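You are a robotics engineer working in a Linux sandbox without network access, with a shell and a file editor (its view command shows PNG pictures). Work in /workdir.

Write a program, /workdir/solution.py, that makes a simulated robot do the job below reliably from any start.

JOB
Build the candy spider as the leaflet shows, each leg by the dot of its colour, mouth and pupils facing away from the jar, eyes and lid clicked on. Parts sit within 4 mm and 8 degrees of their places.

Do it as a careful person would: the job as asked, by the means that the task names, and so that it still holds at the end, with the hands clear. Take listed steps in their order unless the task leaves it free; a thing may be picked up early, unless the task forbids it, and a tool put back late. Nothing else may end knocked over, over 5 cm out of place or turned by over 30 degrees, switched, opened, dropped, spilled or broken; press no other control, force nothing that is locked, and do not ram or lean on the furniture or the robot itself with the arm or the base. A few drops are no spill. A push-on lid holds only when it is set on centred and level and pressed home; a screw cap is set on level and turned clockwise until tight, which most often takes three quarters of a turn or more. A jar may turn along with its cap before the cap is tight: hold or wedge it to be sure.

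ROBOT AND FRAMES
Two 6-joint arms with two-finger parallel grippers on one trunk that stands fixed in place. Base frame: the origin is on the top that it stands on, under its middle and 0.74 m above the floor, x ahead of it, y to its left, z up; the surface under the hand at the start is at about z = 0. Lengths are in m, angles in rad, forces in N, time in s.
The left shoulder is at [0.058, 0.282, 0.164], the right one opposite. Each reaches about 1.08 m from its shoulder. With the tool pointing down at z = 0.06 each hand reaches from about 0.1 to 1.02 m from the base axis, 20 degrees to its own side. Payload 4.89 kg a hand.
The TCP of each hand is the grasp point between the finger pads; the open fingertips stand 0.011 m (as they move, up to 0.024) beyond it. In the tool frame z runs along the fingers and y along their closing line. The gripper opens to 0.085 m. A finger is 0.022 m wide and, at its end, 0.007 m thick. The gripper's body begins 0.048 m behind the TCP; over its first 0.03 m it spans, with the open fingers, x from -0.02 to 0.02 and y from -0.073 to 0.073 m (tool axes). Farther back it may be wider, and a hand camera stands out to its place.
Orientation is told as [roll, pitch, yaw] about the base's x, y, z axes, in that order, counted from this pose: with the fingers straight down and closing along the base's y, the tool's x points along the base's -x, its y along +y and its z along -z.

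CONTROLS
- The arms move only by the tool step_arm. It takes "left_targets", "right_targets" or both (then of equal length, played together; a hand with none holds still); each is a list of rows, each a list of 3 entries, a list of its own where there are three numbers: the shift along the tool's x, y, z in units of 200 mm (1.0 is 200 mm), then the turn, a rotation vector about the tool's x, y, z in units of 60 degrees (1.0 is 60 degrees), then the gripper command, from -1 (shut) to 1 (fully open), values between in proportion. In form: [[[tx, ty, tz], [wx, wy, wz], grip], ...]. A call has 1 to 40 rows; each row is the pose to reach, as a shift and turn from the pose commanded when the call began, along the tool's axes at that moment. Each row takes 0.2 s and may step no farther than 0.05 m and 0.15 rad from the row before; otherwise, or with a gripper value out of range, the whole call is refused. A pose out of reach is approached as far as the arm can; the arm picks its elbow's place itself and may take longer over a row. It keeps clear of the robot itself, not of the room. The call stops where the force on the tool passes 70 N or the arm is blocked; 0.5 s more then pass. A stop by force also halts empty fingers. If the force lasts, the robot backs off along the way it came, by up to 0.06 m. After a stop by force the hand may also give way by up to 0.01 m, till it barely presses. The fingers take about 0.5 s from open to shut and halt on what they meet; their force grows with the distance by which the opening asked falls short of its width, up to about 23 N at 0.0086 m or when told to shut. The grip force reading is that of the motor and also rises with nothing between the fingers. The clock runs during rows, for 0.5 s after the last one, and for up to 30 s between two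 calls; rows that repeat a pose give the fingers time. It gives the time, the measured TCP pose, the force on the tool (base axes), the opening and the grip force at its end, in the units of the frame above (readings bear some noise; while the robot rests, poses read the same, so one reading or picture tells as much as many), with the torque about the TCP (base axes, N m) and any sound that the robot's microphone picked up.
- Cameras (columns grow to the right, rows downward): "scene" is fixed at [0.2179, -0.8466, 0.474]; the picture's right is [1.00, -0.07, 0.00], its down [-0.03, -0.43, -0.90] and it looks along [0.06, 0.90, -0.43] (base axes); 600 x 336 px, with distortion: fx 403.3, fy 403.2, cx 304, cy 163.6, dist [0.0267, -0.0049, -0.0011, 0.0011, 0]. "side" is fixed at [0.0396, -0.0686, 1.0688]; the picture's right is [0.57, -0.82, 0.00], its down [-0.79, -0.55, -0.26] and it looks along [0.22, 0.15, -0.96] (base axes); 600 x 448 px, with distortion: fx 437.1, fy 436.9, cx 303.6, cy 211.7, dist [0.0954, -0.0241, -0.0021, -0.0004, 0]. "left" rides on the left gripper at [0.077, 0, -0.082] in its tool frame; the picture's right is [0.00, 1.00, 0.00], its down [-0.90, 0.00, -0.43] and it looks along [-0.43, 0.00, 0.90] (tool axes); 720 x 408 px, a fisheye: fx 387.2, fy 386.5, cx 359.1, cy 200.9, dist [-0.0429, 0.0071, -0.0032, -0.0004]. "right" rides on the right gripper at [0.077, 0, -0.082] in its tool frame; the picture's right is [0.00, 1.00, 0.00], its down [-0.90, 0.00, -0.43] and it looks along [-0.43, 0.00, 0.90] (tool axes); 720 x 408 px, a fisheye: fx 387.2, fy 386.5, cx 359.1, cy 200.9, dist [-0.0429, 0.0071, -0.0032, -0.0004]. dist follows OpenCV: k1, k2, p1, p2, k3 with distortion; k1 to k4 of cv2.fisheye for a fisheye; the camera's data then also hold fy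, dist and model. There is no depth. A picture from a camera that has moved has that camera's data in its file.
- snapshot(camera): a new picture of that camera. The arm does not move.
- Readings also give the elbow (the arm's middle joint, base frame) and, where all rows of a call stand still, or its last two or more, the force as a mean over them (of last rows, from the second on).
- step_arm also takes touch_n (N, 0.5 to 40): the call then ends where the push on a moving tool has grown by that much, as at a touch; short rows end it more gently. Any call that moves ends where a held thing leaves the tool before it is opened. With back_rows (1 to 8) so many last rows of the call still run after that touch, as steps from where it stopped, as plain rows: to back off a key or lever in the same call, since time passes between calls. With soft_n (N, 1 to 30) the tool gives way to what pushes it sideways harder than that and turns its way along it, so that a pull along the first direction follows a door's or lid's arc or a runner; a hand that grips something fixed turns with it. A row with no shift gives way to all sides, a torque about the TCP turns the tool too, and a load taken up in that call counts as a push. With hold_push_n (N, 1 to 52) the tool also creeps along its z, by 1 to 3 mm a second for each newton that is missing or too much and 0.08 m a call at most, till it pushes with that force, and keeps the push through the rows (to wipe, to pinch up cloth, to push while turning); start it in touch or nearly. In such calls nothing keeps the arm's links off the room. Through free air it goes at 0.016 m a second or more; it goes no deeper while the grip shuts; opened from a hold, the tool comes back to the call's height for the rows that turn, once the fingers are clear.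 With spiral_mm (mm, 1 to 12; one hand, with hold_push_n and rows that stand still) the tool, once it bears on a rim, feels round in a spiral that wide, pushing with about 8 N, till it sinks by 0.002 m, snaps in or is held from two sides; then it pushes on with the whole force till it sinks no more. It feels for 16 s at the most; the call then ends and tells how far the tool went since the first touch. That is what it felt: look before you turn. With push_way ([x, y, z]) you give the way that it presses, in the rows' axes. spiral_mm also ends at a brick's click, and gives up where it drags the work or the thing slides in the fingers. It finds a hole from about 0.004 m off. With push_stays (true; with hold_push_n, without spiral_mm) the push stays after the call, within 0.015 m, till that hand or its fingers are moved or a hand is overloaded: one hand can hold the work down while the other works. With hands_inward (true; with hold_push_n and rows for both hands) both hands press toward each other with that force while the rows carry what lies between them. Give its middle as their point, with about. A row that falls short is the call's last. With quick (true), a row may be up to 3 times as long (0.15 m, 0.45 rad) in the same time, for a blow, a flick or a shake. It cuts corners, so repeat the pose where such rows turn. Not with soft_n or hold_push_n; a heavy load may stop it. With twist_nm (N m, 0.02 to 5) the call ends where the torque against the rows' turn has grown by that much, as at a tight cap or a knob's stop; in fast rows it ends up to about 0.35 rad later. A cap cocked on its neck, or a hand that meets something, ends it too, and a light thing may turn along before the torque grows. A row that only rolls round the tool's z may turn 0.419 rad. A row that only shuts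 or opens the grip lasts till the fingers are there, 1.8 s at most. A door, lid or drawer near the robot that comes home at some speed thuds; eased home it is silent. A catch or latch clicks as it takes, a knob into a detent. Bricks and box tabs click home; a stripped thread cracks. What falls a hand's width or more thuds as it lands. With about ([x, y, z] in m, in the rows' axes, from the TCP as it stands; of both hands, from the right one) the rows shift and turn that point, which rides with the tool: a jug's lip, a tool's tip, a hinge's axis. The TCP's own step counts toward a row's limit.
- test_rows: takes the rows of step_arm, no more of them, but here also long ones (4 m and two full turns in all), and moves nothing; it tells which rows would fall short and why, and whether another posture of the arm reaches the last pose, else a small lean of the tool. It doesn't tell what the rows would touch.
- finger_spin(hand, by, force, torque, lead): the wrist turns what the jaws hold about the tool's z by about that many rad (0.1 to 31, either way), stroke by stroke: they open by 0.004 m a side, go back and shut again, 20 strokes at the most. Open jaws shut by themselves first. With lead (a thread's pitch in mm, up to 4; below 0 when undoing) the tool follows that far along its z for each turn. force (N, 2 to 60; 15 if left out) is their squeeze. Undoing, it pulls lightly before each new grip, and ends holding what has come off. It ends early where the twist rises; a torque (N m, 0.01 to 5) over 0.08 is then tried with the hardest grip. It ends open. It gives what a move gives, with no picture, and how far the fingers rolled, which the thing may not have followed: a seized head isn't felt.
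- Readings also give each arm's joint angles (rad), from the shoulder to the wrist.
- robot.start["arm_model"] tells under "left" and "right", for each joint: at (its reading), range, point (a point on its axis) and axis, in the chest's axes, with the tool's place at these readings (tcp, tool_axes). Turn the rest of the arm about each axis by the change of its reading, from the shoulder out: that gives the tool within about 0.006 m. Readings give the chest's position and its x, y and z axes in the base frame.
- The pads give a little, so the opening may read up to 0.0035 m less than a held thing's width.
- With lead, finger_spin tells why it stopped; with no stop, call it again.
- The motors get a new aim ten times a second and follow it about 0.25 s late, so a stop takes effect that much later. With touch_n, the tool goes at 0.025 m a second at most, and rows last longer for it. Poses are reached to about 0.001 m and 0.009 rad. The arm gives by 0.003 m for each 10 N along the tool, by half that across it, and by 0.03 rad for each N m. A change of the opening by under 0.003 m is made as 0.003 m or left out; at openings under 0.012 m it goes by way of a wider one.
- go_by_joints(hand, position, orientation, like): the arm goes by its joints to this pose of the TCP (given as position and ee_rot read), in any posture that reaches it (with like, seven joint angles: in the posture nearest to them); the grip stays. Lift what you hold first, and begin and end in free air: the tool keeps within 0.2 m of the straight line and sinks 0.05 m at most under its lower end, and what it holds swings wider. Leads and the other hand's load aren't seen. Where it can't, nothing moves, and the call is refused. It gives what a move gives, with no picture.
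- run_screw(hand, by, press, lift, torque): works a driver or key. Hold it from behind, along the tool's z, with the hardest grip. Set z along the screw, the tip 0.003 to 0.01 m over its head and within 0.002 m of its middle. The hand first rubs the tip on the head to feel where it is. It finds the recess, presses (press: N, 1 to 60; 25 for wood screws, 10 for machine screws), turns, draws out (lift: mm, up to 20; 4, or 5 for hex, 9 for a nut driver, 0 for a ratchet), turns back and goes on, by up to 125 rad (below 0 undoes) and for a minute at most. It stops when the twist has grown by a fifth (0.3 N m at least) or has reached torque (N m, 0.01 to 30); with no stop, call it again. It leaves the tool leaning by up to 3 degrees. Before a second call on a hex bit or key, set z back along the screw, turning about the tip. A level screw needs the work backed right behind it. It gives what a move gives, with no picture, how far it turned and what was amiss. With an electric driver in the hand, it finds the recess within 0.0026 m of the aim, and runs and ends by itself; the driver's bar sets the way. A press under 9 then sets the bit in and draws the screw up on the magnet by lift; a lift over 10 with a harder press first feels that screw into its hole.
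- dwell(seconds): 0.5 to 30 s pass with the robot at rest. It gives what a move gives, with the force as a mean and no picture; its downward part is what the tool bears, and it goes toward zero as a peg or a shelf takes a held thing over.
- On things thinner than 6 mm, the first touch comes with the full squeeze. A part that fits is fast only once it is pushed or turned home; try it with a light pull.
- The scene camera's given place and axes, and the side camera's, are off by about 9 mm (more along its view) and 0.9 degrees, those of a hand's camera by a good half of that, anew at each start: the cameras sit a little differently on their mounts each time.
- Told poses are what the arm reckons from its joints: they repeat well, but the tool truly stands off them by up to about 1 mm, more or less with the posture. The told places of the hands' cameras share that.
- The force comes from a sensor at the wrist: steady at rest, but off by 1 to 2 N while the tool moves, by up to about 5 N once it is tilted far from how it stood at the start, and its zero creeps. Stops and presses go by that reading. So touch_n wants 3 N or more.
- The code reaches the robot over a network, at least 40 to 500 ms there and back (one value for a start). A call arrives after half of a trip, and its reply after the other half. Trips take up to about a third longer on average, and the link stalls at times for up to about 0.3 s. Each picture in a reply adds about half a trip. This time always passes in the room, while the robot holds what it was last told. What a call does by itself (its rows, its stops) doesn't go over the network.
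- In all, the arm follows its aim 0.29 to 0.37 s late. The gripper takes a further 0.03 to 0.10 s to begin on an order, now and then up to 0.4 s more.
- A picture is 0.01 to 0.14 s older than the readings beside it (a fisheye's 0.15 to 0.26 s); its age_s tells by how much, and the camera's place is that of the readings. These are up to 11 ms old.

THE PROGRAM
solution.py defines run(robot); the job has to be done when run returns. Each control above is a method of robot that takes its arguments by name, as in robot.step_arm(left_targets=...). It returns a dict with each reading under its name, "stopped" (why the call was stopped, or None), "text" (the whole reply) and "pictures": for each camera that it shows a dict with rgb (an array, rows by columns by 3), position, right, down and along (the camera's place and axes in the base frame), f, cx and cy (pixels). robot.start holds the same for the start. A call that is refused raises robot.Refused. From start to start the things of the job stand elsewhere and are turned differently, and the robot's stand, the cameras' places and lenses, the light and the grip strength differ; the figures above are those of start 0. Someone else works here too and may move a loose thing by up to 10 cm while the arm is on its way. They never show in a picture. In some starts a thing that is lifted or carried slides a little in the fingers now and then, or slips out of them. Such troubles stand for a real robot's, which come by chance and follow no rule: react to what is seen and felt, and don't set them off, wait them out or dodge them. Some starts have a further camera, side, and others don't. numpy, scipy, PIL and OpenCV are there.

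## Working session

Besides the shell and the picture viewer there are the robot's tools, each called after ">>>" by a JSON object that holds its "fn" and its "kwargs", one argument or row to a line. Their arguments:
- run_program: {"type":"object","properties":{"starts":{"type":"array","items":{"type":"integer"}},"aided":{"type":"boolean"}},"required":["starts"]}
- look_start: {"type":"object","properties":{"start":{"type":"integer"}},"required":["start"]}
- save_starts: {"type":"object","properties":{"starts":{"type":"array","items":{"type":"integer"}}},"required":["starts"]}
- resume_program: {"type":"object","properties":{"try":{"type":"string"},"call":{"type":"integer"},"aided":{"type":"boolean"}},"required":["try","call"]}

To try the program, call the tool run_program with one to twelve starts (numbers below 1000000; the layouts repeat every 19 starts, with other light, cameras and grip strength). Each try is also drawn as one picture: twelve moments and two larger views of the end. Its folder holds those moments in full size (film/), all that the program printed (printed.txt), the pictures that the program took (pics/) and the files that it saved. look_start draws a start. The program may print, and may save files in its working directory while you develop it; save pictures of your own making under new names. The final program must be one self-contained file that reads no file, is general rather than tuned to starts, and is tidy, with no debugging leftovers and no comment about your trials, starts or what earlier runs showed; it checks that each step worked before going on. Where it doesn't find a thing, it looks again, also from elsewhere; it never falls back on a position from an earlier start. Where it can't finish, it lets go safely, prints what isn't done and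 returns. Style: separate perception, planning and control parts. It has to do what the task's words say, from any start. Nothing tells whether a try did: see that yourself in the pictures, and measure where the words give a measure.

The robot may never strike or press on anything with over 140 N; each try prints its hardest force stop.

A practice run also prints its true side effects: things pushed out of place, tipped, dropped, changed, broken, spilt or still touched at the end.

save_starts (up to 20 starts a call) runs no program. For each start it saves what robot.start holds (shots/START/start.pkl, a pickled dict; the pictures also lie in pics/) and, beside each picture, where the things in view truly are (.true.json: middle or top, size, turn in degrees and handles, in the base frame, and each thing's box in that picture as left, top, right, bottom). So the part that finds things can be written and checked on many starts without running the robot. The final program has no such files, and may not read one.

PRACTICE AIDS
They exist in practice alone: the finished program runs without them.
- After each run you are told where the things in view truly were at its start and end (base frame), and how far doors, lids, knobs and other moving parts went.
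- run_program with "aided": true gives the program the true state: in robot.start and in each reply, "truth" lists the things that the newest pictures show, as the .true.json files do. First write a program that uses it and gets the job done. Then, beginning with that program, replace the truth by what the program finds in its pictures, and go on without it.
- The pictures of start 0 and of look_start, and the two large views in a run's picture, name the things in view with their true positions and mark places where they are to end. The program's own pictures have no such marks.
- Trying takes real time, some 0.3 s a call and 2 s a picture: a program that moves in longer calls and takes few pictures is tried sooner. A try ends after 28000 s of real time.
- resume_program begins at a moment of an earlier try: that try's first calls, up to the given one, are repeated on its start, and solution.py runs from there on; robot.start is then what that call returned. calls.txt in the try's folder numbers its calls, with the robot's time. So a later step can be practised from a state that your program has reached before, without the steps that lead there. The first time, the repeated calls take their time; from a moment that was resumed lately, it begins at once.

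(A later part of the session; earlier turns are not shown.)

View /tmp/j2001_left.png

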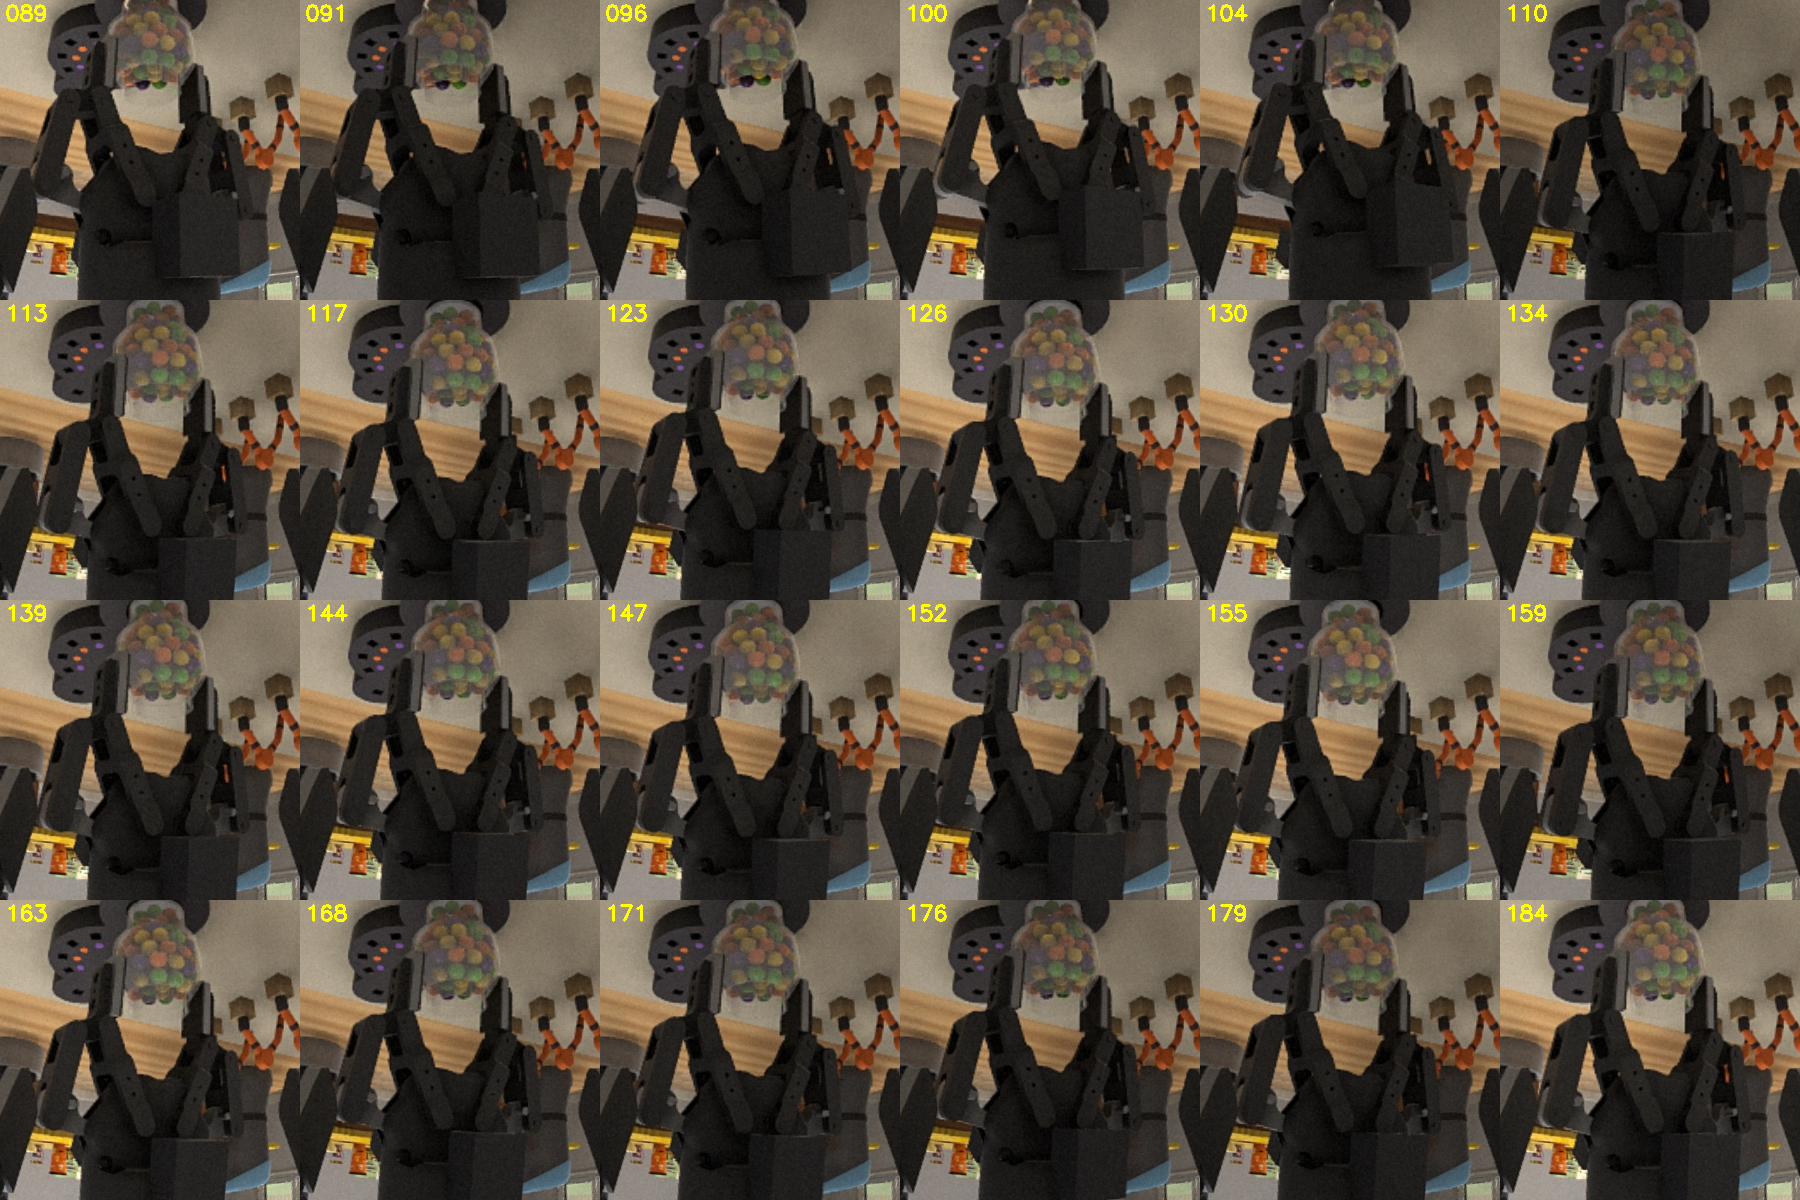

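View /tmp/j2001_right.png

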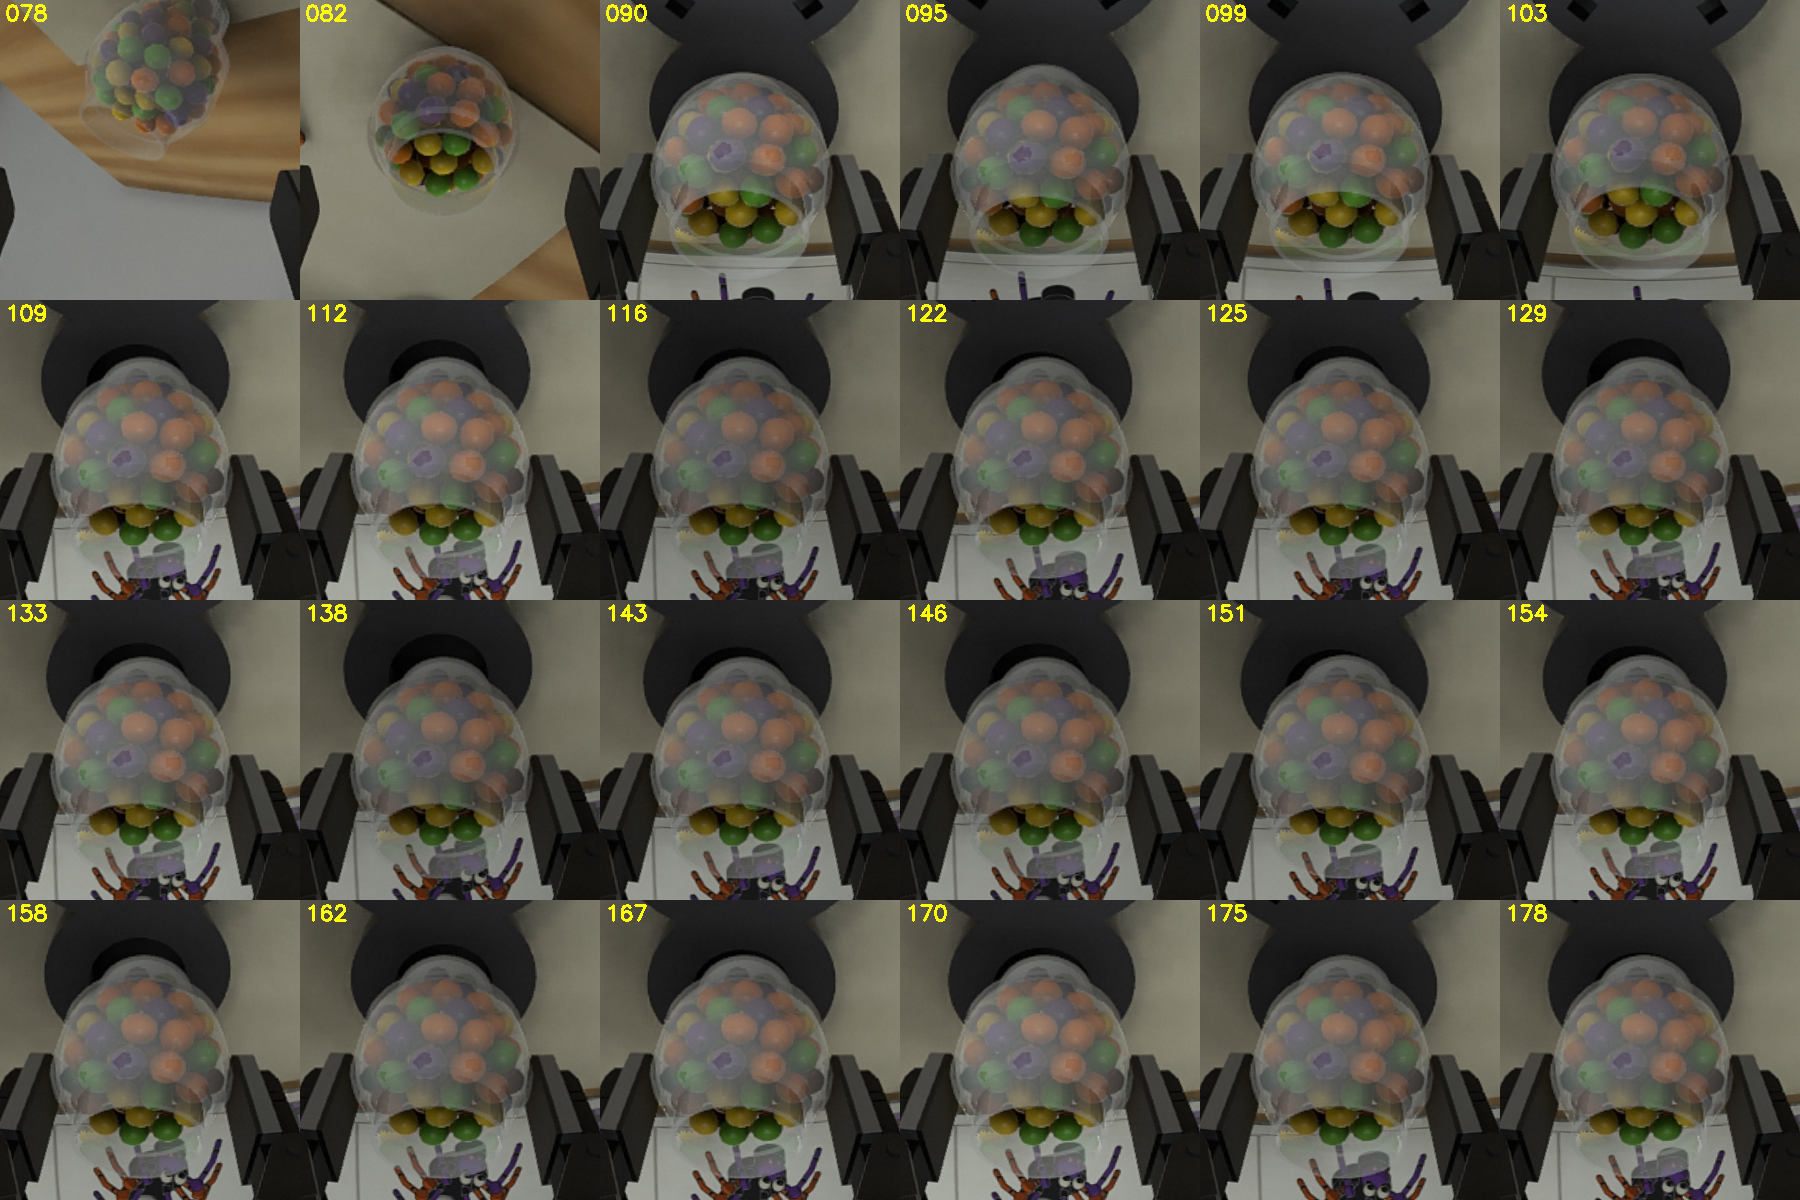

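>>> {"fn": "run_program", "kwargs": {
  "starts": [2013,2014,2015,2016,2017,2018,2019,2020,2021,2022,2023,2024],
  "aided": false
}}

```text
start 2013: the program ran to its end; ended at 1168 s after 424 calls; force stops 0; side effects: none; picture: runs/031_start2013/film.png
truly, at the start (base frame, m): spider body middle [0.368, 0.04, 0.017], turned -90.0 degrees; long spider leg middle [0.264, 0.27, 0.051], turned 90.0 degrees; short spider leg middle [0.264, -0.18, 0.044], turned -90.0 degrees; short spider leg middle [0.324, -0.18, 0.044], turned -90.0 degrees; long spider leg middle [0.324, 0.27, 0.051], turned 90.0 degrees; long spider leg middle [0.384, 0.27, 0.051], turned 90.0 degrees; short spider leg middle [0.384, -0.18, 0.044], turned -90.0 degrees; short spider leg middle [0.444, -0.18, 0.044], turned -90.0 degrees; long spider leg middle [0.444, 0.27, 0.051], turned 90.0 degrees; spider head middle [0.136, 0.287, 0.034], turned 129.0 degrees; globe jar middle [0.436, -0.389, 0.044], turned 162.0 degrees; googly eye middle [0.426, 0.354, 0.017], turned -50.0 degrees; googly eye middle [0.488, 0.319, 0.017], turned 14.0 degrees; cobweb lid middle [0.32, -0.272, 0.014], turned 134.0 degrees; candy spider leaflet middle [0.644, 0.04, 0.133], turned -90.0 degrees; spider board middle [0.374, 0.04, 0.014], turned -90.0 degrees
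truly, at the end (base frame, m): spider body middle [0.369, 0.04, 0.017], turned -90.0 degrees; long spider leg middle [0.29, -0.012, 0.051], turned -141.0 degrees; short spider leg middle [0.333, 0.11, 0.044], turned 107.0 degrees; short spider leg middle [0.333, -0.03, 0.044], turned -107.0 degrees; long spider leg middle [0.29, 0.092, 0.051], turned 141.0 degrees; long spider leg middle [0.418, 0.092, 0.051], turned 39.0 degrees; short spider leg middle [0.375, -0.03, 0.044], turned -73.0 degrees; short spider leg middle [0.375, 0.11, 0.044], turned 73.0 degrees; long spider leg middle [0.419, -0.012, 0.051], turned -39.0 degrees; spider head middle [0.29, 0.04, 0.046], turned -90.0 degrees; globe jar middle [0.432, 0.04, 0.05], turned 31.0 degrees; googly eye middle [0.287, 0.027, 0.083], turned -90.0 degrees; googly eye middle [0.287, 0.052, 0.083], turned -91.0 degrees; cobweb lid middle [0.432, 0.04, 0.087], turned -175.0 degrees

start 2014: the program ran to its end; ended at 1266 s after 468 calls; force stops 0; side effects: none; picture: runs/031_start2014/film.png
truly, at the start (base frame, m): spider body middle [0.318, -0.01, 0.017], turned -90.0 degrees; long spider leg middle [0.214, 0.22, 0.051], turned 90.0 degrees; short spider leg middle [0.214, -0.23, 0.044], turned -90.0 degrees; short spider leg middle [0.274, -0.23, 0.044], turned -90.0 degrees; long spider leg middle [0.274, 0.22, 0.051], turned 90.0 degrees; long spider leg middle [0.334, 0.22, 0.051], turned 90.0 degrees; short spider leg middle [0.334, -0.23, 0.044], turned -90.0 degrees; short spider leg middle [0.394, -0.23, 0.044], turned -90.0 degrees; long spider leg middle [0.394, 0.22, 0.051], turned 90.0 degrees; spider head middle [0.078, 0.231, 0.034], turned 85.0 degrees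; globe jar middle [0.473, -0.291, 0.044], turned 74.0 degrees; googly eye middle [0.307, 0.376, 0.017], turned 139.0 degrees; googly eye middle [0.42, 0.363, 0.017], turned 137.0 degrees; cobweb lid middle [0.269, -0.36, 0.014], turned -90.0 degrees; candy spider leaflet middle [0.594, -0.01, 0.133], turned -90.0 degrees; spider board middle [0.324, -0.01, 0.014], turned -90.0 degrees
truly, at the end (base frame, m): spider body middle [0.319, -0.014, 0.017], turned -92.0 degrees; long spider leg middle [0.242, 0.041, 0.051], turned 139.0 degrees; short spider leg middle [0.286, 0.057, 0.044], turned 105.0 degrees; short spider leg middle [0.281, -0.083, 0.044], turned -109.0 degrees; long spider leg middle [0.367, -0.068, 0.051], turned -41.0 degrees; long spider leg middle [0.371, 0.036, 0.051], turned 37.0 degrees; short spider leg middle [0.324, -0.084, 0.044], turned -75.0 degrees; short spider leg middle [0.328, 0.055, 0.044], turned 71.0 degrees; long spider leg middle [0.238, -0.063, 0.051], turned -143.0 degrees; spider head middle [0.241, -0.012, 0.046], turned -92.0 degrees; globe jar middle [0.383, -0.017, 0.05], turned -125.0 degrees; googly eye middle [0.237, -0.024, 0.083], turned -92.0 degrees; googly eye middle [0.238, 0.001, 0.083], turned -92.0 degrees; cobweb lid middle [0.383, -0.017, 0.086], turned -78.0 degrees
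first look: the right camera doesn't show the body's dots where they were

start 2015: the program ran to its end; ended at 1025 s after 407 calls; force stops 0; side effects: none; picture: runs/031_start2015/film.png
truly, at the start (base frame, m): spider body middle [0.368, -0.01, 0.017], turned -90.0 degrees; long spider leg middle [0.264, 0.22, 0.051], turned 90.0 degrees; short spider leg middle [0.264, -0.23, 0.044], turned -90.0 degrees; short spider leg middle [0.324, -0.23, 0.044], turned -90.0 degrees; long spider leg middle [0.324, 0.22, 0.051], turned 90.0 degrees; long spider leg middle [0.384, 0.22, 0.051], turned 90.0 degrees; short spider leg middle [0.384, -0.23, 0.044], turned -90.0 degrees; short spider leg middle [0.444, -0.23, 0.044], turned -90.0 degrees; long spider leg middle [0.444, 0.22, 0.051], turned 90.0 degrees; spider head middle [0.222, 0.32, 0.04], turned 91.0 degrees; globe jar middle [0.514, -0.291, 0.044], turned 14.0 degrees; googly eye middle [0.39, 0.412, 0.017], turned 73.0 degrees; googly eye middle [0.531, 0.327, 0.017], turned 179.0 degrees; cobweb lid middle [0.338, -0.415, 0.014], turned 50.0 degrees; candy spider leaflet middle [0.644, -0.01, 0.133], turned -90.0 degrees; spider board middle [0.374, -0.01, 0.014], turned -90.0 degrees
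truly, at the end (base frame, m): spider body middle [0.369, -0.01, 0.017], turned -90.0 degrees; long spider leg middle [0.29, 0.042, 0.051], turned 141.0 degrees; short spider leg middle [0.333, 0.06, 0.044], turned 107.0 degrees; short spider leg middle [0.333, -0.08, 0.044], turned -106.0 degrees; long spider leg middle [0.418, -0.062, 0.051], turned -39.0 degrees; long spider leg middle [0.418, 0.043, 0.051], turned 39.0 degrees; short spider leg middle [0.375, -0.08, 0.044], turned -73.0 degrees; short spider leg middle [0.376, 0.06, 0.044], turned 73.0 degrees; long spider leg middle [0.289, -0.062, 0.051], turned -141.0 degrees; spider head middle [0.29, -0.01, 0.046], turned -91.0 degrees; globe jar middle [0.432, -0.01, 0.05], turned -127.0 degrees; googly eye middle [0.287, 0.003, 0.083], turned -90.0 degrees; googly eye middle [0.287, -0.023, 0.083], turned -91.0 degrees; cobweb lid middle [0.432, -0.01, 0.087], turned 12.0 degrees

start 2016: the program ran to its end; ended at 969 s after 399 calls; force stops 0; side effects: none; picture: runs/031_start2016/film.png
truly, at the start (base frame, m): spider body middle [0.319, -0.11, 0.017], turned -90.0 degrees; long spider leg middle [0.214, 0.12, 0.051], turned 90.0 degrees; short spider leg middle [0.214, -0.33, 0.044], turned -90.0 degrees; short spider leg middle [0.274, -0.33, 0.044], turned -90.0 degrees; long spider leg middle [0.274, 0.12, 0.051], turned 90.0 degrees; long spider leg middle [0.334, 0.12, 0.051], turned 90.0 degrees; short spider leg middle [0.334, -0.33, 0.044], turned -90.0 degrees; short spider leg middle [0.394, -0.33, 0.044], turned -90.0 degrees; long spider leg middle [0.394, 0.12, 0.051], turned 90.0 degrees; spider head middle [0.277, 0.256, 0.04], turned -80.0 degrees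; globe jar middle [0.395, -0.496, 0.044], turned 125.0 degrees; googly eye middle [0.352, 0.208, 0.017], turned -130.0 degrees; googly eye middle [0.482, 0.159, 0.017], turned 65.0 degrees; cobweb lid middle [0.242, -0.446, 0.014], turned -143.0 degrees; candy spider leaflet middle [0.594, -0.11, 0.133], turned -90.0 degrees; spider board middle [0.324, -0.11, 0.014], turned -90.0 degrees
truly, at the end (base frame, m): spider body middle [0.319, -0.11, 0.017], turned -90.0 degrees; long spider leg middle [0.24, -0.058, 0.051], turned 141.0 degrees; short spider leg middle [0.283, -0.04, 0.044], turned 107.0 degrees; short spider leg middle [0.283, -0.18, 0.044], turned -107.0 degrees; long spider leg middle [0.369, -0.162, 0.051], turned -39.0 degrees; long spider leg middle [0.369, -0.058, 0.051], turned 39.0 degrees; short spider leg middle [0.326, -0.179, 0.044], turned -73.0 degrees; short spider leg middle [0.326, -0.04, 0.044], turned 73.0 degrees; long spider leg middle [0.24, -0.162, 0.051], turned -141.0 degrees; spider head middle [0.24, -0.11, 0.046], turned -90.0 degrees; globe jar middle [0.382, -0.109, 0.05], turned 94.0 degrees; googly eye middle [0.237, -0.123, 0.083], turned -90.0 degrees; googly eye middle [0.237, -0.097, 0.083], turned -91.0 degrees; cobweb lid middle [0.382, -0.109, 0.086], turned 163.0 degrees

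start 2017: the program ran to its end; ended at 1081 s after 470 calls; force stops 0; side effects: none; picture: runs/031_start2017/film.png
truly, at the start (base frame, m): spider body middle [0.318, -0.06, 0.017], turned -90.0 degrees; long spider leg middle [0.214, 0.17, 0.051], turned 90.0 degrees; short spider leg middle [0.214, -0.28, 0.044], turned -90.0 degrees; short spider leg middle [0.274, -0.28, 0.044], turned -90.0 degrees; long spider leg middle [0.274, 0.17, 0.051], turned 90.0 degrees; long spider leg middle [0.334, 0.17, 0.051], turned 90.0 degrees; short spider leg middle [0.334, -0.28, 0.044], turned -90.0 degrees; short spider leg middle [0.394, -0.28, 0.044], turned -90.0 degrees; long spider leg middle [0.394, 0.17, 0.051], turned 90.0 degrees; spider head middle [0.153, 0.25, 0.034], turned -41.0 degrees; globe jar middle [0.415, -0.442, 0.044], turned -108.0 degrees; googly eye middle [0.344, 0.342, 0.017], turned 132.0 degrees; googly eye middle [0.457, 0.323, 0.017], turned -97.0 degrees; cobweb lid middle [0.265, -0.436, 0.014], turned 14.0 degrees; candy spider leaflet middle [0.594, -0.06, 0.133], turned -90.0 degrees; spider board middle [0.324, -0.06, 0.014], turned -90.0 degrees
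truly, at the end (base frame, m): spider body middle [0.319, -0.06, 0.017], turned -90.0 degrees; long spider leg middle [0.24, -0.008, 0.051], turned 141.0 degrees; short spider leg middle [0.283, 0.01, 0.044], turned 107.0 degrees; short spider leg middle [0.283, -0.13, 0.044], turned -107.0 degrees; long spider leg middle [0.369, -0.112, 0.051], turned -39.0 degrees; long spider leg middle [0.369, -0.008, 0.051], turned 39.0 degrees; short spider leg middle [0.326, -0.13, 0.044], turned -73.0 degrees; short spider leg middle [0.326, 0.01, 0.044], turned 73.0 degrees; long spider leg middle [0.24, -0.112, 0.051], turned -141.0 degrees; spider head middle [0.24, -0.06, 0.046], turned -89.0 degrees; globe jar middle [0.382, -0.06, 0.05], turned -153.0 degrees; googly eye middle [0.238, -0.073, 0.083], turned -87.0 degrees; googly eye middle [0.237, -0.047, 0.083], turned -89.0 degrees; cobweb lid middle [0.382, -0.06, 0.086], turned 76.0 degrees
head: the head doesn't lie in the fingers as it should

start 2018: the program ran to its end; ended at 1446 s after 575 calls; force stops 0; side effects: none; picture: runs/031_start2018/film.png
truly, at the start (base frame, m): spider body middle [0.368, -0.06, 0.017], turned -90.0 degrees; long spider leg middle [0.264, 0.17, 0.051], turned 90.0 degrees; short spider leg middle [0.264, -0.28, 0.044], turned -90.0 degrees; short spider leg middle [0.324, -0.28, 0.044], turned -90.0 degrees; long spider leg middle [0.324, 0.17, 0.051], turned 90.0 degrees; long spider leg middle [0.384, 0.17, 0.051], turned 90.0 degrees; short spider leg middle [0.384, -0.28, 0.044], turned -90.0 degrees; short spider leg middle [0.444, -0.28, 0.044], turned -90.0 degrees; long spider leg middle [0.444, 0.17, 0.051], turned 90.0 degrees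; spider head middle [0.232, 0.293, 0.029], turned -100.0 degrees; globe jar middle [0.461, -0.44, 0.044], turned 28.0 degrees; googly eye middle [0.367, 0.313, 0.017], turned 47.0 degrees; googly eye middle [0.507, 0.348, 0.017], turned 90.0 degrees; cobweb lid middle [0.298, -0.391, 0.014], turned 50.0 degrees; candy spider leaflet middle [0.644, -0.06, 0.133], turned -90.0 degrees; spider board middle [0.374, -0.06, 0.014], turned -90.0 degrees
truly, at the end (base frame, m): spider body middle [0.369, -0.06, 0.017], turned -90.0 degrees; long spider leg middle [0.29, -0.007, 0.051], turned 141.0 degrees; short spider leg middle [0.332, 0.01, 0.044], turned 107.0 degrees; short spider leg middle [0.333, -0.13, 0.044], turned -107.0 degrees; long spider leg middle [0.419, -0.112, 0.051], turned -39.0 degrees; long spider leg middle [0.418, -0.007, 0.051], turned 39.0 degrees; short spider leg middle [0.375, -0.13, 0.044], turned -73.0 degrees; short spider leg middle [0.376, 0.01, 0.044], turned 73.0 degrees; long spider leg middle [0.29, -0.112, 0.051], turned -141.0 degrees; spider head middle [0.29, -0.06, 0.046], turned -90.0 degrees; globe jar middle [0.433, -0.06, 0.05], turned 12.0 degrees; googly eye middle [0.287, -0.073, 0.083], turned -90.0 degrees; googly eye middle [0.287, -0.047, 0.083], turned -91.0 degrees; cobweb lid middle [0.433, -0.06, 0.086], turned -131.0 degrees
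left eye: the part doesn't sit in its place
left eye: the eye left the fingers

start 2019: the program ran to its end; ended at 1170 s after 483 calls; force stops 0; side effects: none; picture: runs/031_start2019/film.png
truly, at the start (base frame, m): spider body middle [0.318, -0.06, 0.017], turned -90.0 degrees; long spider leg middle [0.214, 0.17, 0.051], turned 90.0 degrees; short spider leg middle [0.214, -0.28, 0.044], turned -90.0 degrees; short spider leg middle [0.274, -0.28, 0.044], turned -90.0 degrees; long spider leg middle [0.274, 0.17, 0.051], turned 90.0 degrees; long spider leg middle [0.334, 0.17, 0.051], turned 90.0 degrees; short spider leg middle [0.334, -0.28, 0.044], turned -90.0 degrees; short spider leg middle [0.394, -0.28, 0.044], turned -90.0 degrees; long spider leg middle [0.394, 0.17, 0.051], turned 90.0 degrees; spider head middle [0.202, 0.322, 0.04], turned -100.0 degrees; globe jar middle [0.445, -0.439, 0.044], turned -103.0 degrees; googly eye middle [0.305, 0.306, 0.017], turned -117.0 degrees; googly eye middle [0.387, 0.363, 0.017], turned 51.0 degrees; cobweb lid middle [0.286, -0.484, 0.014], turned -9.0 degrees; candy spider leaflet middle [0.594, -0.06, 0.133], turned -90.0 degrees
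truly, at the end (base frame, m): spider body middle [0.318, -0.06, 0.017], turned -90.0 degrees; long spider leg middle [0.239, -0.008, 0.051], turned 141.0 degrees; short spider leg middle [0.282, 0.01, 0.044], turned 107.0 degrees; short spider leg middle [0.283, -0.13, 0.044], turned -107.0 degrees; long spider leg middle [0.368, -0.112, 0.051], turned -39.0 degrees; long spider leg middle [0.369, -0.008, 0.051], turned 39.0 degrees; short spider leg middle [0.325, -0.13, 0.044], turned -73.0 degrees; short spider leg middle [0.325, 0.01, 0.044], turned 73.0 degrees; long spider leg middle [0.239, -0.113, 0.051], turned -141.0 degrees; spider head middle [0.24, -0.06, 0.046], turned -90.0 degrees; globe jar middle [0.381, -0.06, 0.05], turned 113.0 degrees; googly eye middle [0.237, -0.073, 0.083], turned -89.0 degrees; googly eye middle [0.237, -0.047, 0.083], turned -90.0 degrees; cobweb lid middle [0.382, -0.06, 0.087], turned 13.0 degrees
head: the head left the fingers

start 2020: the program ran to its end; ended at 1088 s after 432 calls; force stops 0; side effects: none; picture: runs/031_start2020/film.png
truly, at the start (base frame, m): spider body middle [0.368, -0.01, 0.017], turned -90.0 degrees; long spider leg middle [0.264, 0.22, 0.051], turned 90.0 degrees; short spider leg middle [0.264, -0.23, 0.044], turned -90.0 degrees; short spider leg middle [0.324, -0.23, 0.044], turned -90.0 degrees; long spider leg middle [0.324, 0.22, 0.051], turned 90.0 degrees; long spider leg middle [0.384, 0.22, 0.051], turned 90.0 degrees; short spider leg middle [0.384, -0.23, 0.044], turned -90.0 degrees; short spider leg middle [0.444, -0.23, 0.044], turned -90.0 degrees; long spider leg middle [0.444, 0.22, 0.051], turned 90.0 degrees; spider head middle [0.203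, 0.344, 0.034], turned -54.0 degrees; globe jar middle [0.518, -0.314, 0.044], turned 123.0 degrees; googly eye middle [0.384, 0.32, 0.017], turned -134.0 degrees; googly eye middle [0.498, 0.249, 0.017], turned -107.0 degrees; cobweb lid middle [0.329, -0.419, 0.014], turned -177.0 degrees; candy spider leaflet middle [0.644, -0.01, 0.133], turned -90.0 degrees; spider board middle [0.374, -0.01, 0.014], turned -90.0 degrees
truly, at the end (base frame, m): spider body middle [0.369, -0.01, 0.017], turned -90.0 degrees; long spider leg middle [0.289, 0.043, 0.051], turned 141.0 degrees; short spider leg middle [0.333, 0.06, 0.044], turned 107.0 degrees; short spider leg middle [0.333, -0.08, 0.044], turned -107.0 degrees; long spider leg middle [0.418, -0.062, 0.051], turned -39.0 degrees; long spider leg middle [0.419, 0.042, 0.051], turned 39.0 degrees; short spider leg middle [0.375, -0.08, 0.044], turned -73.0 degrees; short spider leg middle [0.375, 0.06, 0.044], turned 73.0 degrees; long spider leg middle [0.289, -0.062, 0.051], turned -141.0 degrees; spider head middle [0.29, -0.01, 0.046], turned -90.0 degrees; globe jar middle [0.432, -0.01, 0.05], turned -91.0 degrees; googly eye middle [0.287, 0.003, 0.083], turned -90.0 degrees; googly eye middle [0.287, -0.022, 0.083], turned -90.0 degrees; cobweb lid middle [0.432, -0.01, 0.086], turned -10.0 degrees

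start 2021: the program ran to its end; ended at 996 s after 423 calls; force stops 0; side effects: none; picture: runs/031_start2021/film.png
truly, at the start (base frame, m): spider body middle [0.368, -0.01, 0.017], turned -90.0 degrees; long spider leg middle [0.264, 0.22, 0.051], turned 90.0 degrees; short spider leg middle [0.264, -0.23, 0.044], turned -90.0 degrees; short spider leg middle [0.324, -0.23, 0.044], turned -90.0 degrees; long spider leg middle [0.324, 0.22, 0.051], turned 90.0 degrees; long spider leg middle [0.384, 0.22, 0.051], turned 90.0 degrees; short spider leg middle [0.384, -0.23, 0.044], turned -90.0 degrees; short spider leg middle [0.444, -0.23, 0.044], turned -90.0 degrees; long spider leg middle [0.444, 0.22, 0.051], turned 90.0 degrees; spider head middle [0.223, 0.354, 0.04], turned 61.0 degrees; globe jar middle [0.504, -0.349, 0.044], turned 130.0 degrees; googly eye middle [0.396, 0.412, 0.017], turned -23.0 degrees; googly eye middle [0.491, 0.328, 0.017], turned 132.0 degrees; cobweb lid middle [0.306, -0.429, 0.014], turned 55.0 degrees; candy spider leaflet middle [0.644, -0.01, 0.133], turned -90.0 degrees; spider board middle [0.374, -0.01, 0.014], turned -90.0 degrees
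truly, at the end (base frame, m): spider body middle [0.369, -0.01, 0.017], turned -90.0 degrees; long spider leg middle [0.29, 0.042, 0.051], turned 141.0 degrees; short spider leg middle [0.333, 0.06, 0.044], turned 107.0 degrees; short spider leg middle [0.333, -0.08, 0.044], turned -107.0 degrees; long spider leg middle [0.419, -0.062, 0.051], turned -39.0 degrees; long spider leg middle [0.418, 0.042, 0.051], turned 39.0 degrees; short spider leg middle [0.376, -0.08, 0.044], turned -73.0 degrees; short spider leg middle [0.376, 0.06, 0.044], turned 73.0 degrees; long spider leg middle [0.289, -0.062, 0.051], turned -141.0 degrees; spider head middle [0.29, -0.01, 0.046], turned -90.0 degrees; globe jar middle [0.432, -0.01, 0.05], turned 91.0 degrees; googly eye middle [0.287, 0.003, 0.083], turned -90.0 degrees; googly eye middle [0.287, -0.023, 0.083], turned -90.0 degrees; cobweb lid middle [0.432, -0.01, 0.086], turned 165.0 degrees

start 2022: the program ran to its end; ended at 1264 s after 448 calls; force stops 0; side effects: none; picture: runs/031_start2022/film.png
truly, at the start (base frame, m): spider body middle [0.368, -0.01, 0.017], turned -90.0 degrees; long spider leg middle [0.264, 0.22, 0.051], turned 90.0 degrees; short spider leg middle [0.264, -0.23, 0.044], turned -90.0 degrees; short spider leg middle [0.324, -0.23, 0.044], turned -90.0 degrees; long spider leg middle [0.324, 0.22, 0.051], turned 90.0 degrees; long spider leg middle [0.384, 0.22, 0.051], turned 90.0 degrees; short spider leg middle [0.384, -0.23, 0.044], turned -90.0 degrees; short spider leg middle [0.444, -0.23, 0.044], turned -90.0 degrees; long spider leg middle [0.444, 0.22, 0.051], turned 90.0 degrees; spider head middle [0.225, 0.395, 0.04], turned -137.0 degrees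; globe jar middle [0.483, -0.412, 0.044], turned 6.0 degrees; googly eye middle [0.412, 0.416, 0.017], turned -179.0 degrees; googly eye middle [0.493, 0.477, 0.011], turned -156.0 degrees; cobweb lid middle [0.284, -0.345, 0.014], turned -90.0 degrees; candy spider leaflet middle [0.646, -0.05, 0.133], turned -90.0 degrees; spider board middle [0.374, -0.01, 0.014], turned -90.0 degrees
truly, at the end (base frame, m): spider body middle [0.369, -0.01, 0.017], turned -90.0 degrees; long spider leg middle [0.29, -0.062, 0.051], turned -141.0 degrees; short spider leg middle [0.333, 0.06, 0.044], turned 107.0 degrees; short spider leg middle [0.333, -0.08, 0.044], turned -107.0 degrees; long spider leg middle [0.29, 0.042, 0.051], turned 141.0 degrees; long spider leg middle [0.419, 0.042, 0.051], turned 39.0 degrees; short spider leg middle [0.375, -0.08, 0.044], turned -73.0 degrees; short spider leg middle [0.375, 0.06, 0.044], turned 73.0 degrees; long spider leg middle [0.419, -0.062, 0.051], turned -39.0 degrees; spider head middle [0.29, -0.01, 0.046], turned -90.0 degrees; globe jar middle [0.433, -0.01, 0.05], turned -42.0 degrees; googly eye middle [0.287, -0.023, 0.083], turned -89.0 degrees; googly eye middle [0.287, 0.003, 0.083], turned -89.0 degrees; cobweb lid middle [0.432, -0.009, 0.087], turned 16.0 degrees

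start 2023: the program ran to its end; ended at 1007 s after 429 calls; force stops 0; side effects: none; picture: runs/031_start2023/film.png
truly, at the start (base frame, m): spider body middle [0.368, -0.01, 0.017], turned -90.0 degrees; long spider leg middle [0.264, 0.22, 0.051], turned 90.0 degrees; short spider leg middle [0.264, -0.23, 0.044], turned -90.0 degrees; short spider leg middle [0.324, -0.23, 0.044], turned -90.0 degrees; long spider leg middle [0.324, 0.22, 0.051], turned 90.0 degrees; long spider leg middle [0.384, 0.22, 0.051], turned 90.0 degrees; short spider leg middle [0.384, -0.23, 0.044], turned -90.0 degrees; short spider leg middle [0.444, -0.23, 0.044], turned -90.0 degrees; long spider leg middle [0.444, 0.22, 0.051], turned 90.0 degrees; spider head middle [0.245, 0.356, 0.04], turned -101.0 degrees; globe jar middle [0.467, -0.364, 0.044], turned -111.0 degrees; googly eye middle [0.417, 0.313, 0.017], turned 100.0 degrees; googly eye middle [0.502, 0.251, 0.017], turned 161.0 degrees; cobweb lid middle [0.291, -0.344, 0.014], turned 178.0 degrees; candy spider leaflet middle [0.644, -0.01, 0.133], turned -90.0 degrees; spider board middle [0.374, -0.01, 0.014], turned -90.0 degrees
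truly, at the end (base frame, m): spider body middle [0.369, -0.01, 0.017], turned -90.0 degrees; long spider leg middle [0.29, 0.042, 0.051], turned 141.0 degrees; short spider leg middle [0.333, 0.06, 0.044], turned 107.0 degrees; short spider leg middle [0.333, -0.08, 0.044], turned -107.0 degrees; long spider leg middle [0.419, -0.063, 0.051], turned -39.0 degrees; long spider leg middle [0.418, 0.042, 0.051], turned 39.0 degrees; short spider leg middle [0.375, -0.08, 0.044], turned -73.0 degrees; short spider leg middle [0.376, 0.06, 0.044], turned 73.0 degrees; long spider leg middle [0.29, -0.062, 0.051], turned -141.0 degrees; spider head middle [0.29, -0.01, 0.046], turned -90.0 degrees; globe jar middle [0.432, -0.01, 0.05], turned 53.0 degrees; googly eye middle [0.287, 0.003, 0.083], turned -90.0 degrees; googly eye middle [0.287, -0.023, 0.083], turned -90.0 degrees; cobweb lid middle [0.432, -0.01, 0.086], turned 166.0 degrees

start 2024: the program ran to its end; ended at 1574 s after 585 calls; force stops 0; side effects: none; picture: runs/031_start2024/film.png
truly, at the start (base frame, m): spider body middle [0.318, -0.06, 0.017], turned -90.0 degrees; long spider leg middle [0.214, 0.17, 0.051], turned 90.0 degrees; short spider leg middle [0.214, -0.28, 0.044], turned -90.0 degrees; short spider leg middle [0.274, -0.28, 0.044], turned -90.0 degrees; long spider leg middle [0.274, 0.17, 0.051], turned 90.0 degrees; long spider leg middle [0.334, 0.17, 0.051], turned 90.0 degrees; short spider leg middle [0.334, -0.28, 0.044], turned -90.0 degrees; short spider leg middle [0.394, -0.28, 0.044], turned -90.0 degrees; long spider leg middle [0.394, 0.17, 0.051], turned 90.0 degrees; spider head middle [0.229, 0.268, 0.04], turned -38.0 degrees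; globe jar middle [0.378, -0.377, 0.044], turned -109.0 degrees; googly eye middle [0.301, 0.304, 0.017], turned 111.0 degrees; googly eye middle [0.438, 0.333, 0.017], turned -18.0 degrees; cobweb lid middle [0.25, -0.419, 0.014], turned -112.0 degrees; candy spider leaflet middle [0.594, -0.06, 0.133], turned -90.0 degrees; spider board middle [0.324, -0.06, 0.014], turned -90.0 degrees
truly, at the end (base frame, m): spider body middle [0.319, -0.06, 0.017], turned -90.0 degrees; long spider leg middle [0.24, -0.007, 0.051], turned 141.0 degrees; short spider leg middle [0.283, 0.01, 0.044], turned 107.0 degrees; short spider leg middle [0.283, -0.129, 0.044], turned -107.0 degrees; long spider leg middle [0.369, -0.112, 0.051], turned -39.0 degrees; long spider leg middle [0.369, -0.007, 0.051], turned 39.0 degrees; short spider leg middle [0.326, -0.13, 0.044], turned -73.0 degrees; short spider leg middle [0.326, 0.01, 0.044], turned 73.0 degrees; long spider leg middle [0.24, -0.112, 0.051], turned -141.0 degrees; spider head middle [0.241, -0.06, 0.046], turned -90.0 degrees; globe jar middle [0.383, -0.06, 0.05], turned 52.0 degrees; googly eye middle [0.237, -0.047, 0.083], turned -91.0 degrees; googly eye middle [0.238, -0.072, 0.083], turned -90.0 degrees; cobweb lid middle [0.383, -0.06, 0.086], turned -83.0 degrees
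head: the head left the fingers
head: the fingers met something on their way to the head
left eye: the eye left the fingers
```

View /workdir/runs/031_start2014/film.png

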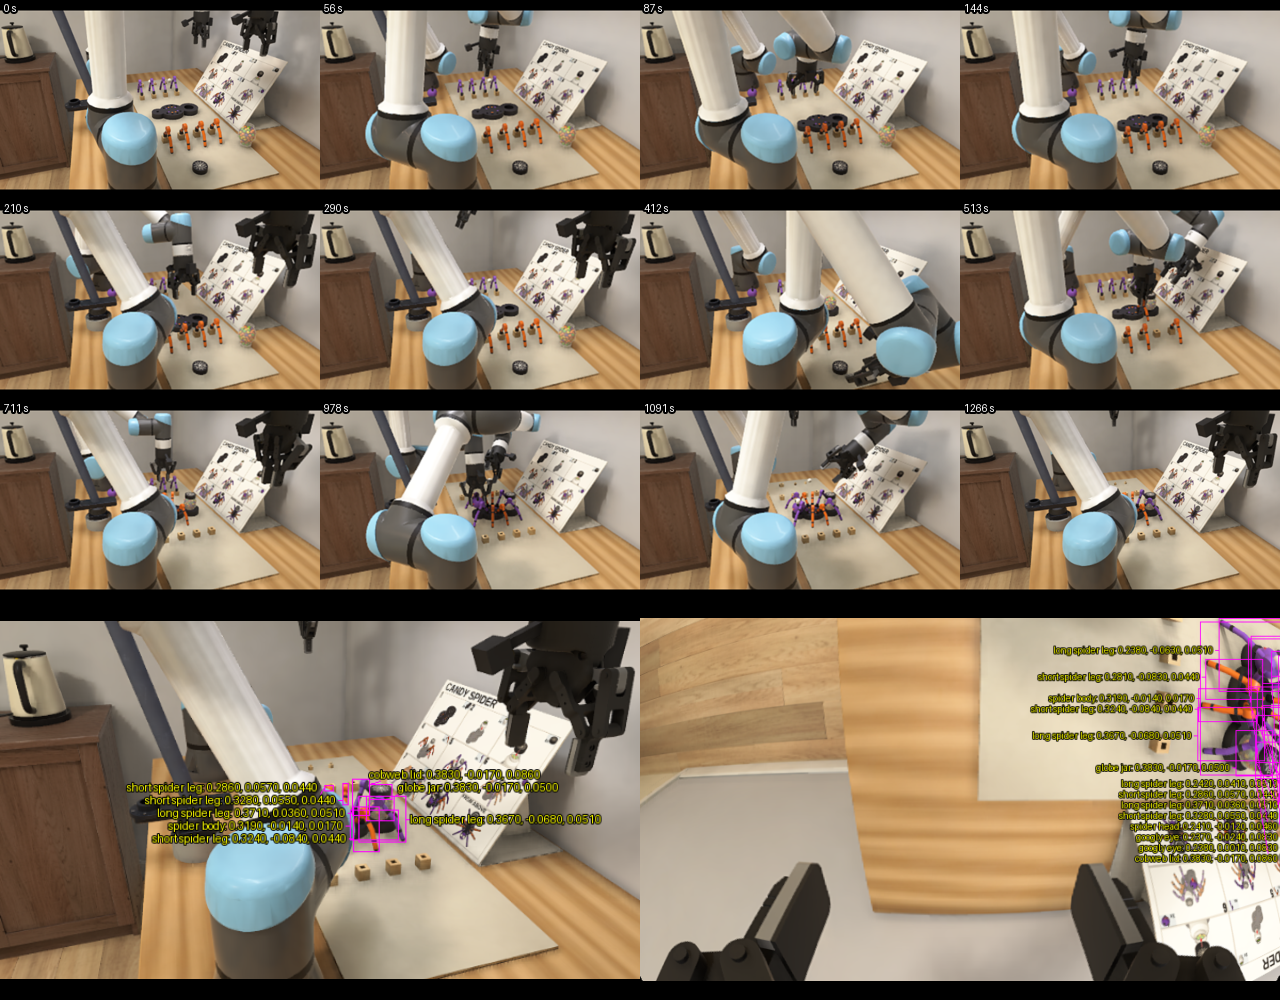

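View /workdir/runs/031_start2024/film.png

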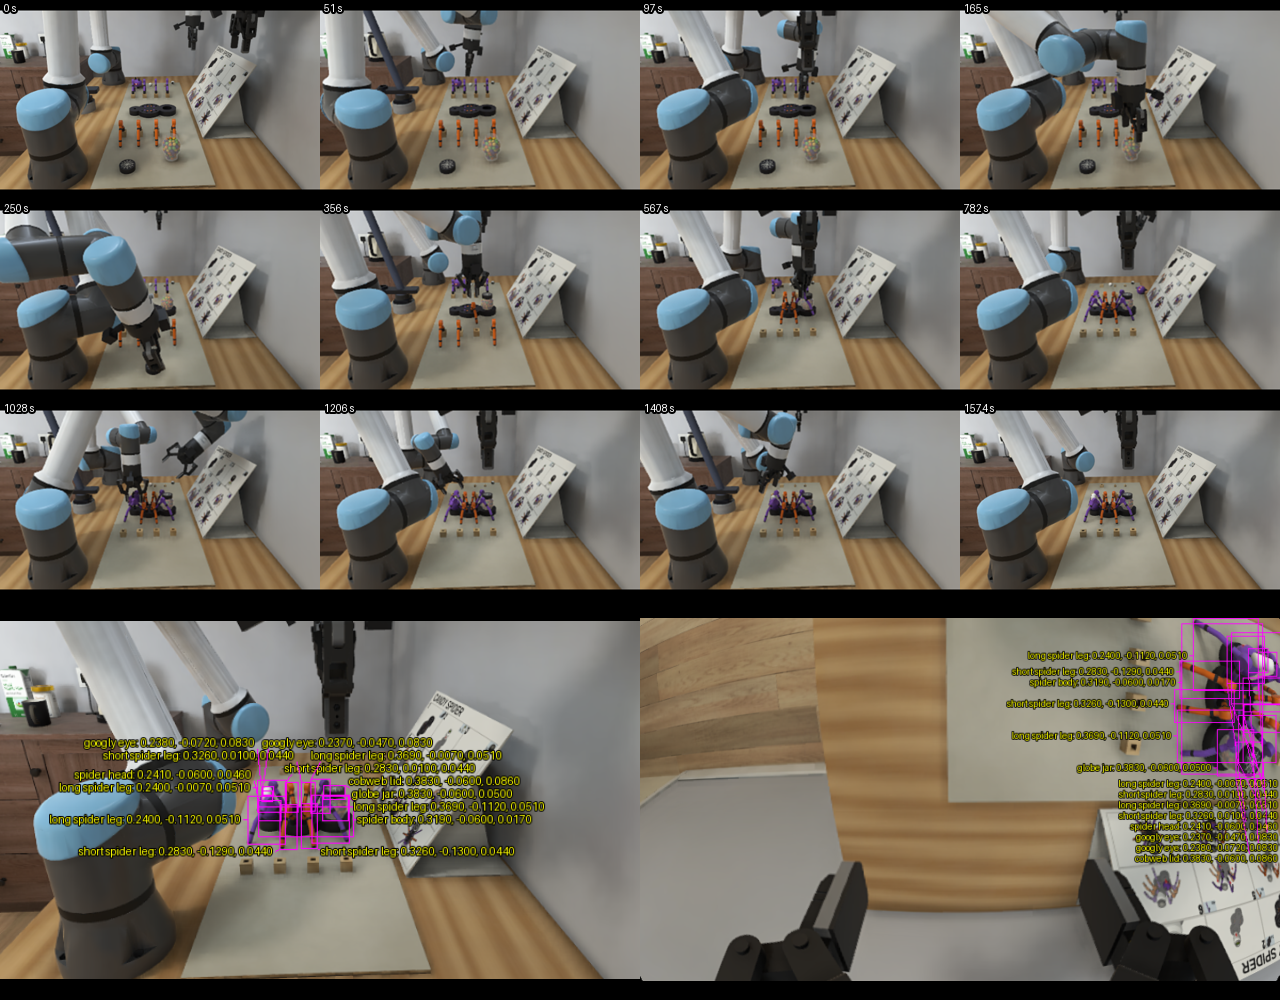

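```bash
cd /workdir && ./py - <<'EOF'
import cv2, glob, numpy as np
ims=[]
for s in range(2013,2025):
    fs=sorted(glob.glob(f'runs/031_start{s}/pics/*.png'))
    # closest picture of the finished spider among the last few
    im=cv2.imread(fs[-1]); im=cv2.resize(im,(480,272))
    cv2.putText(im,f'{s} {fs[-1].split("/")[-1][:-4]}',(5,20),0,0.6,(0,255,255),2); ims.append(im)
cv2.imwrite('/tmp/ends031.png',np.vstack([np.hstack(ims[i:i+3]) for i in range(0,12,3)]))
EOF
md5sum solution.py runs/031_start2024/solution.py
```

```text
f5d75e1b758b809feffd277c977c0503  solution.py
f5d75e1b758b809feffd277c977c0503  runs/031_start2024/solution.py
```

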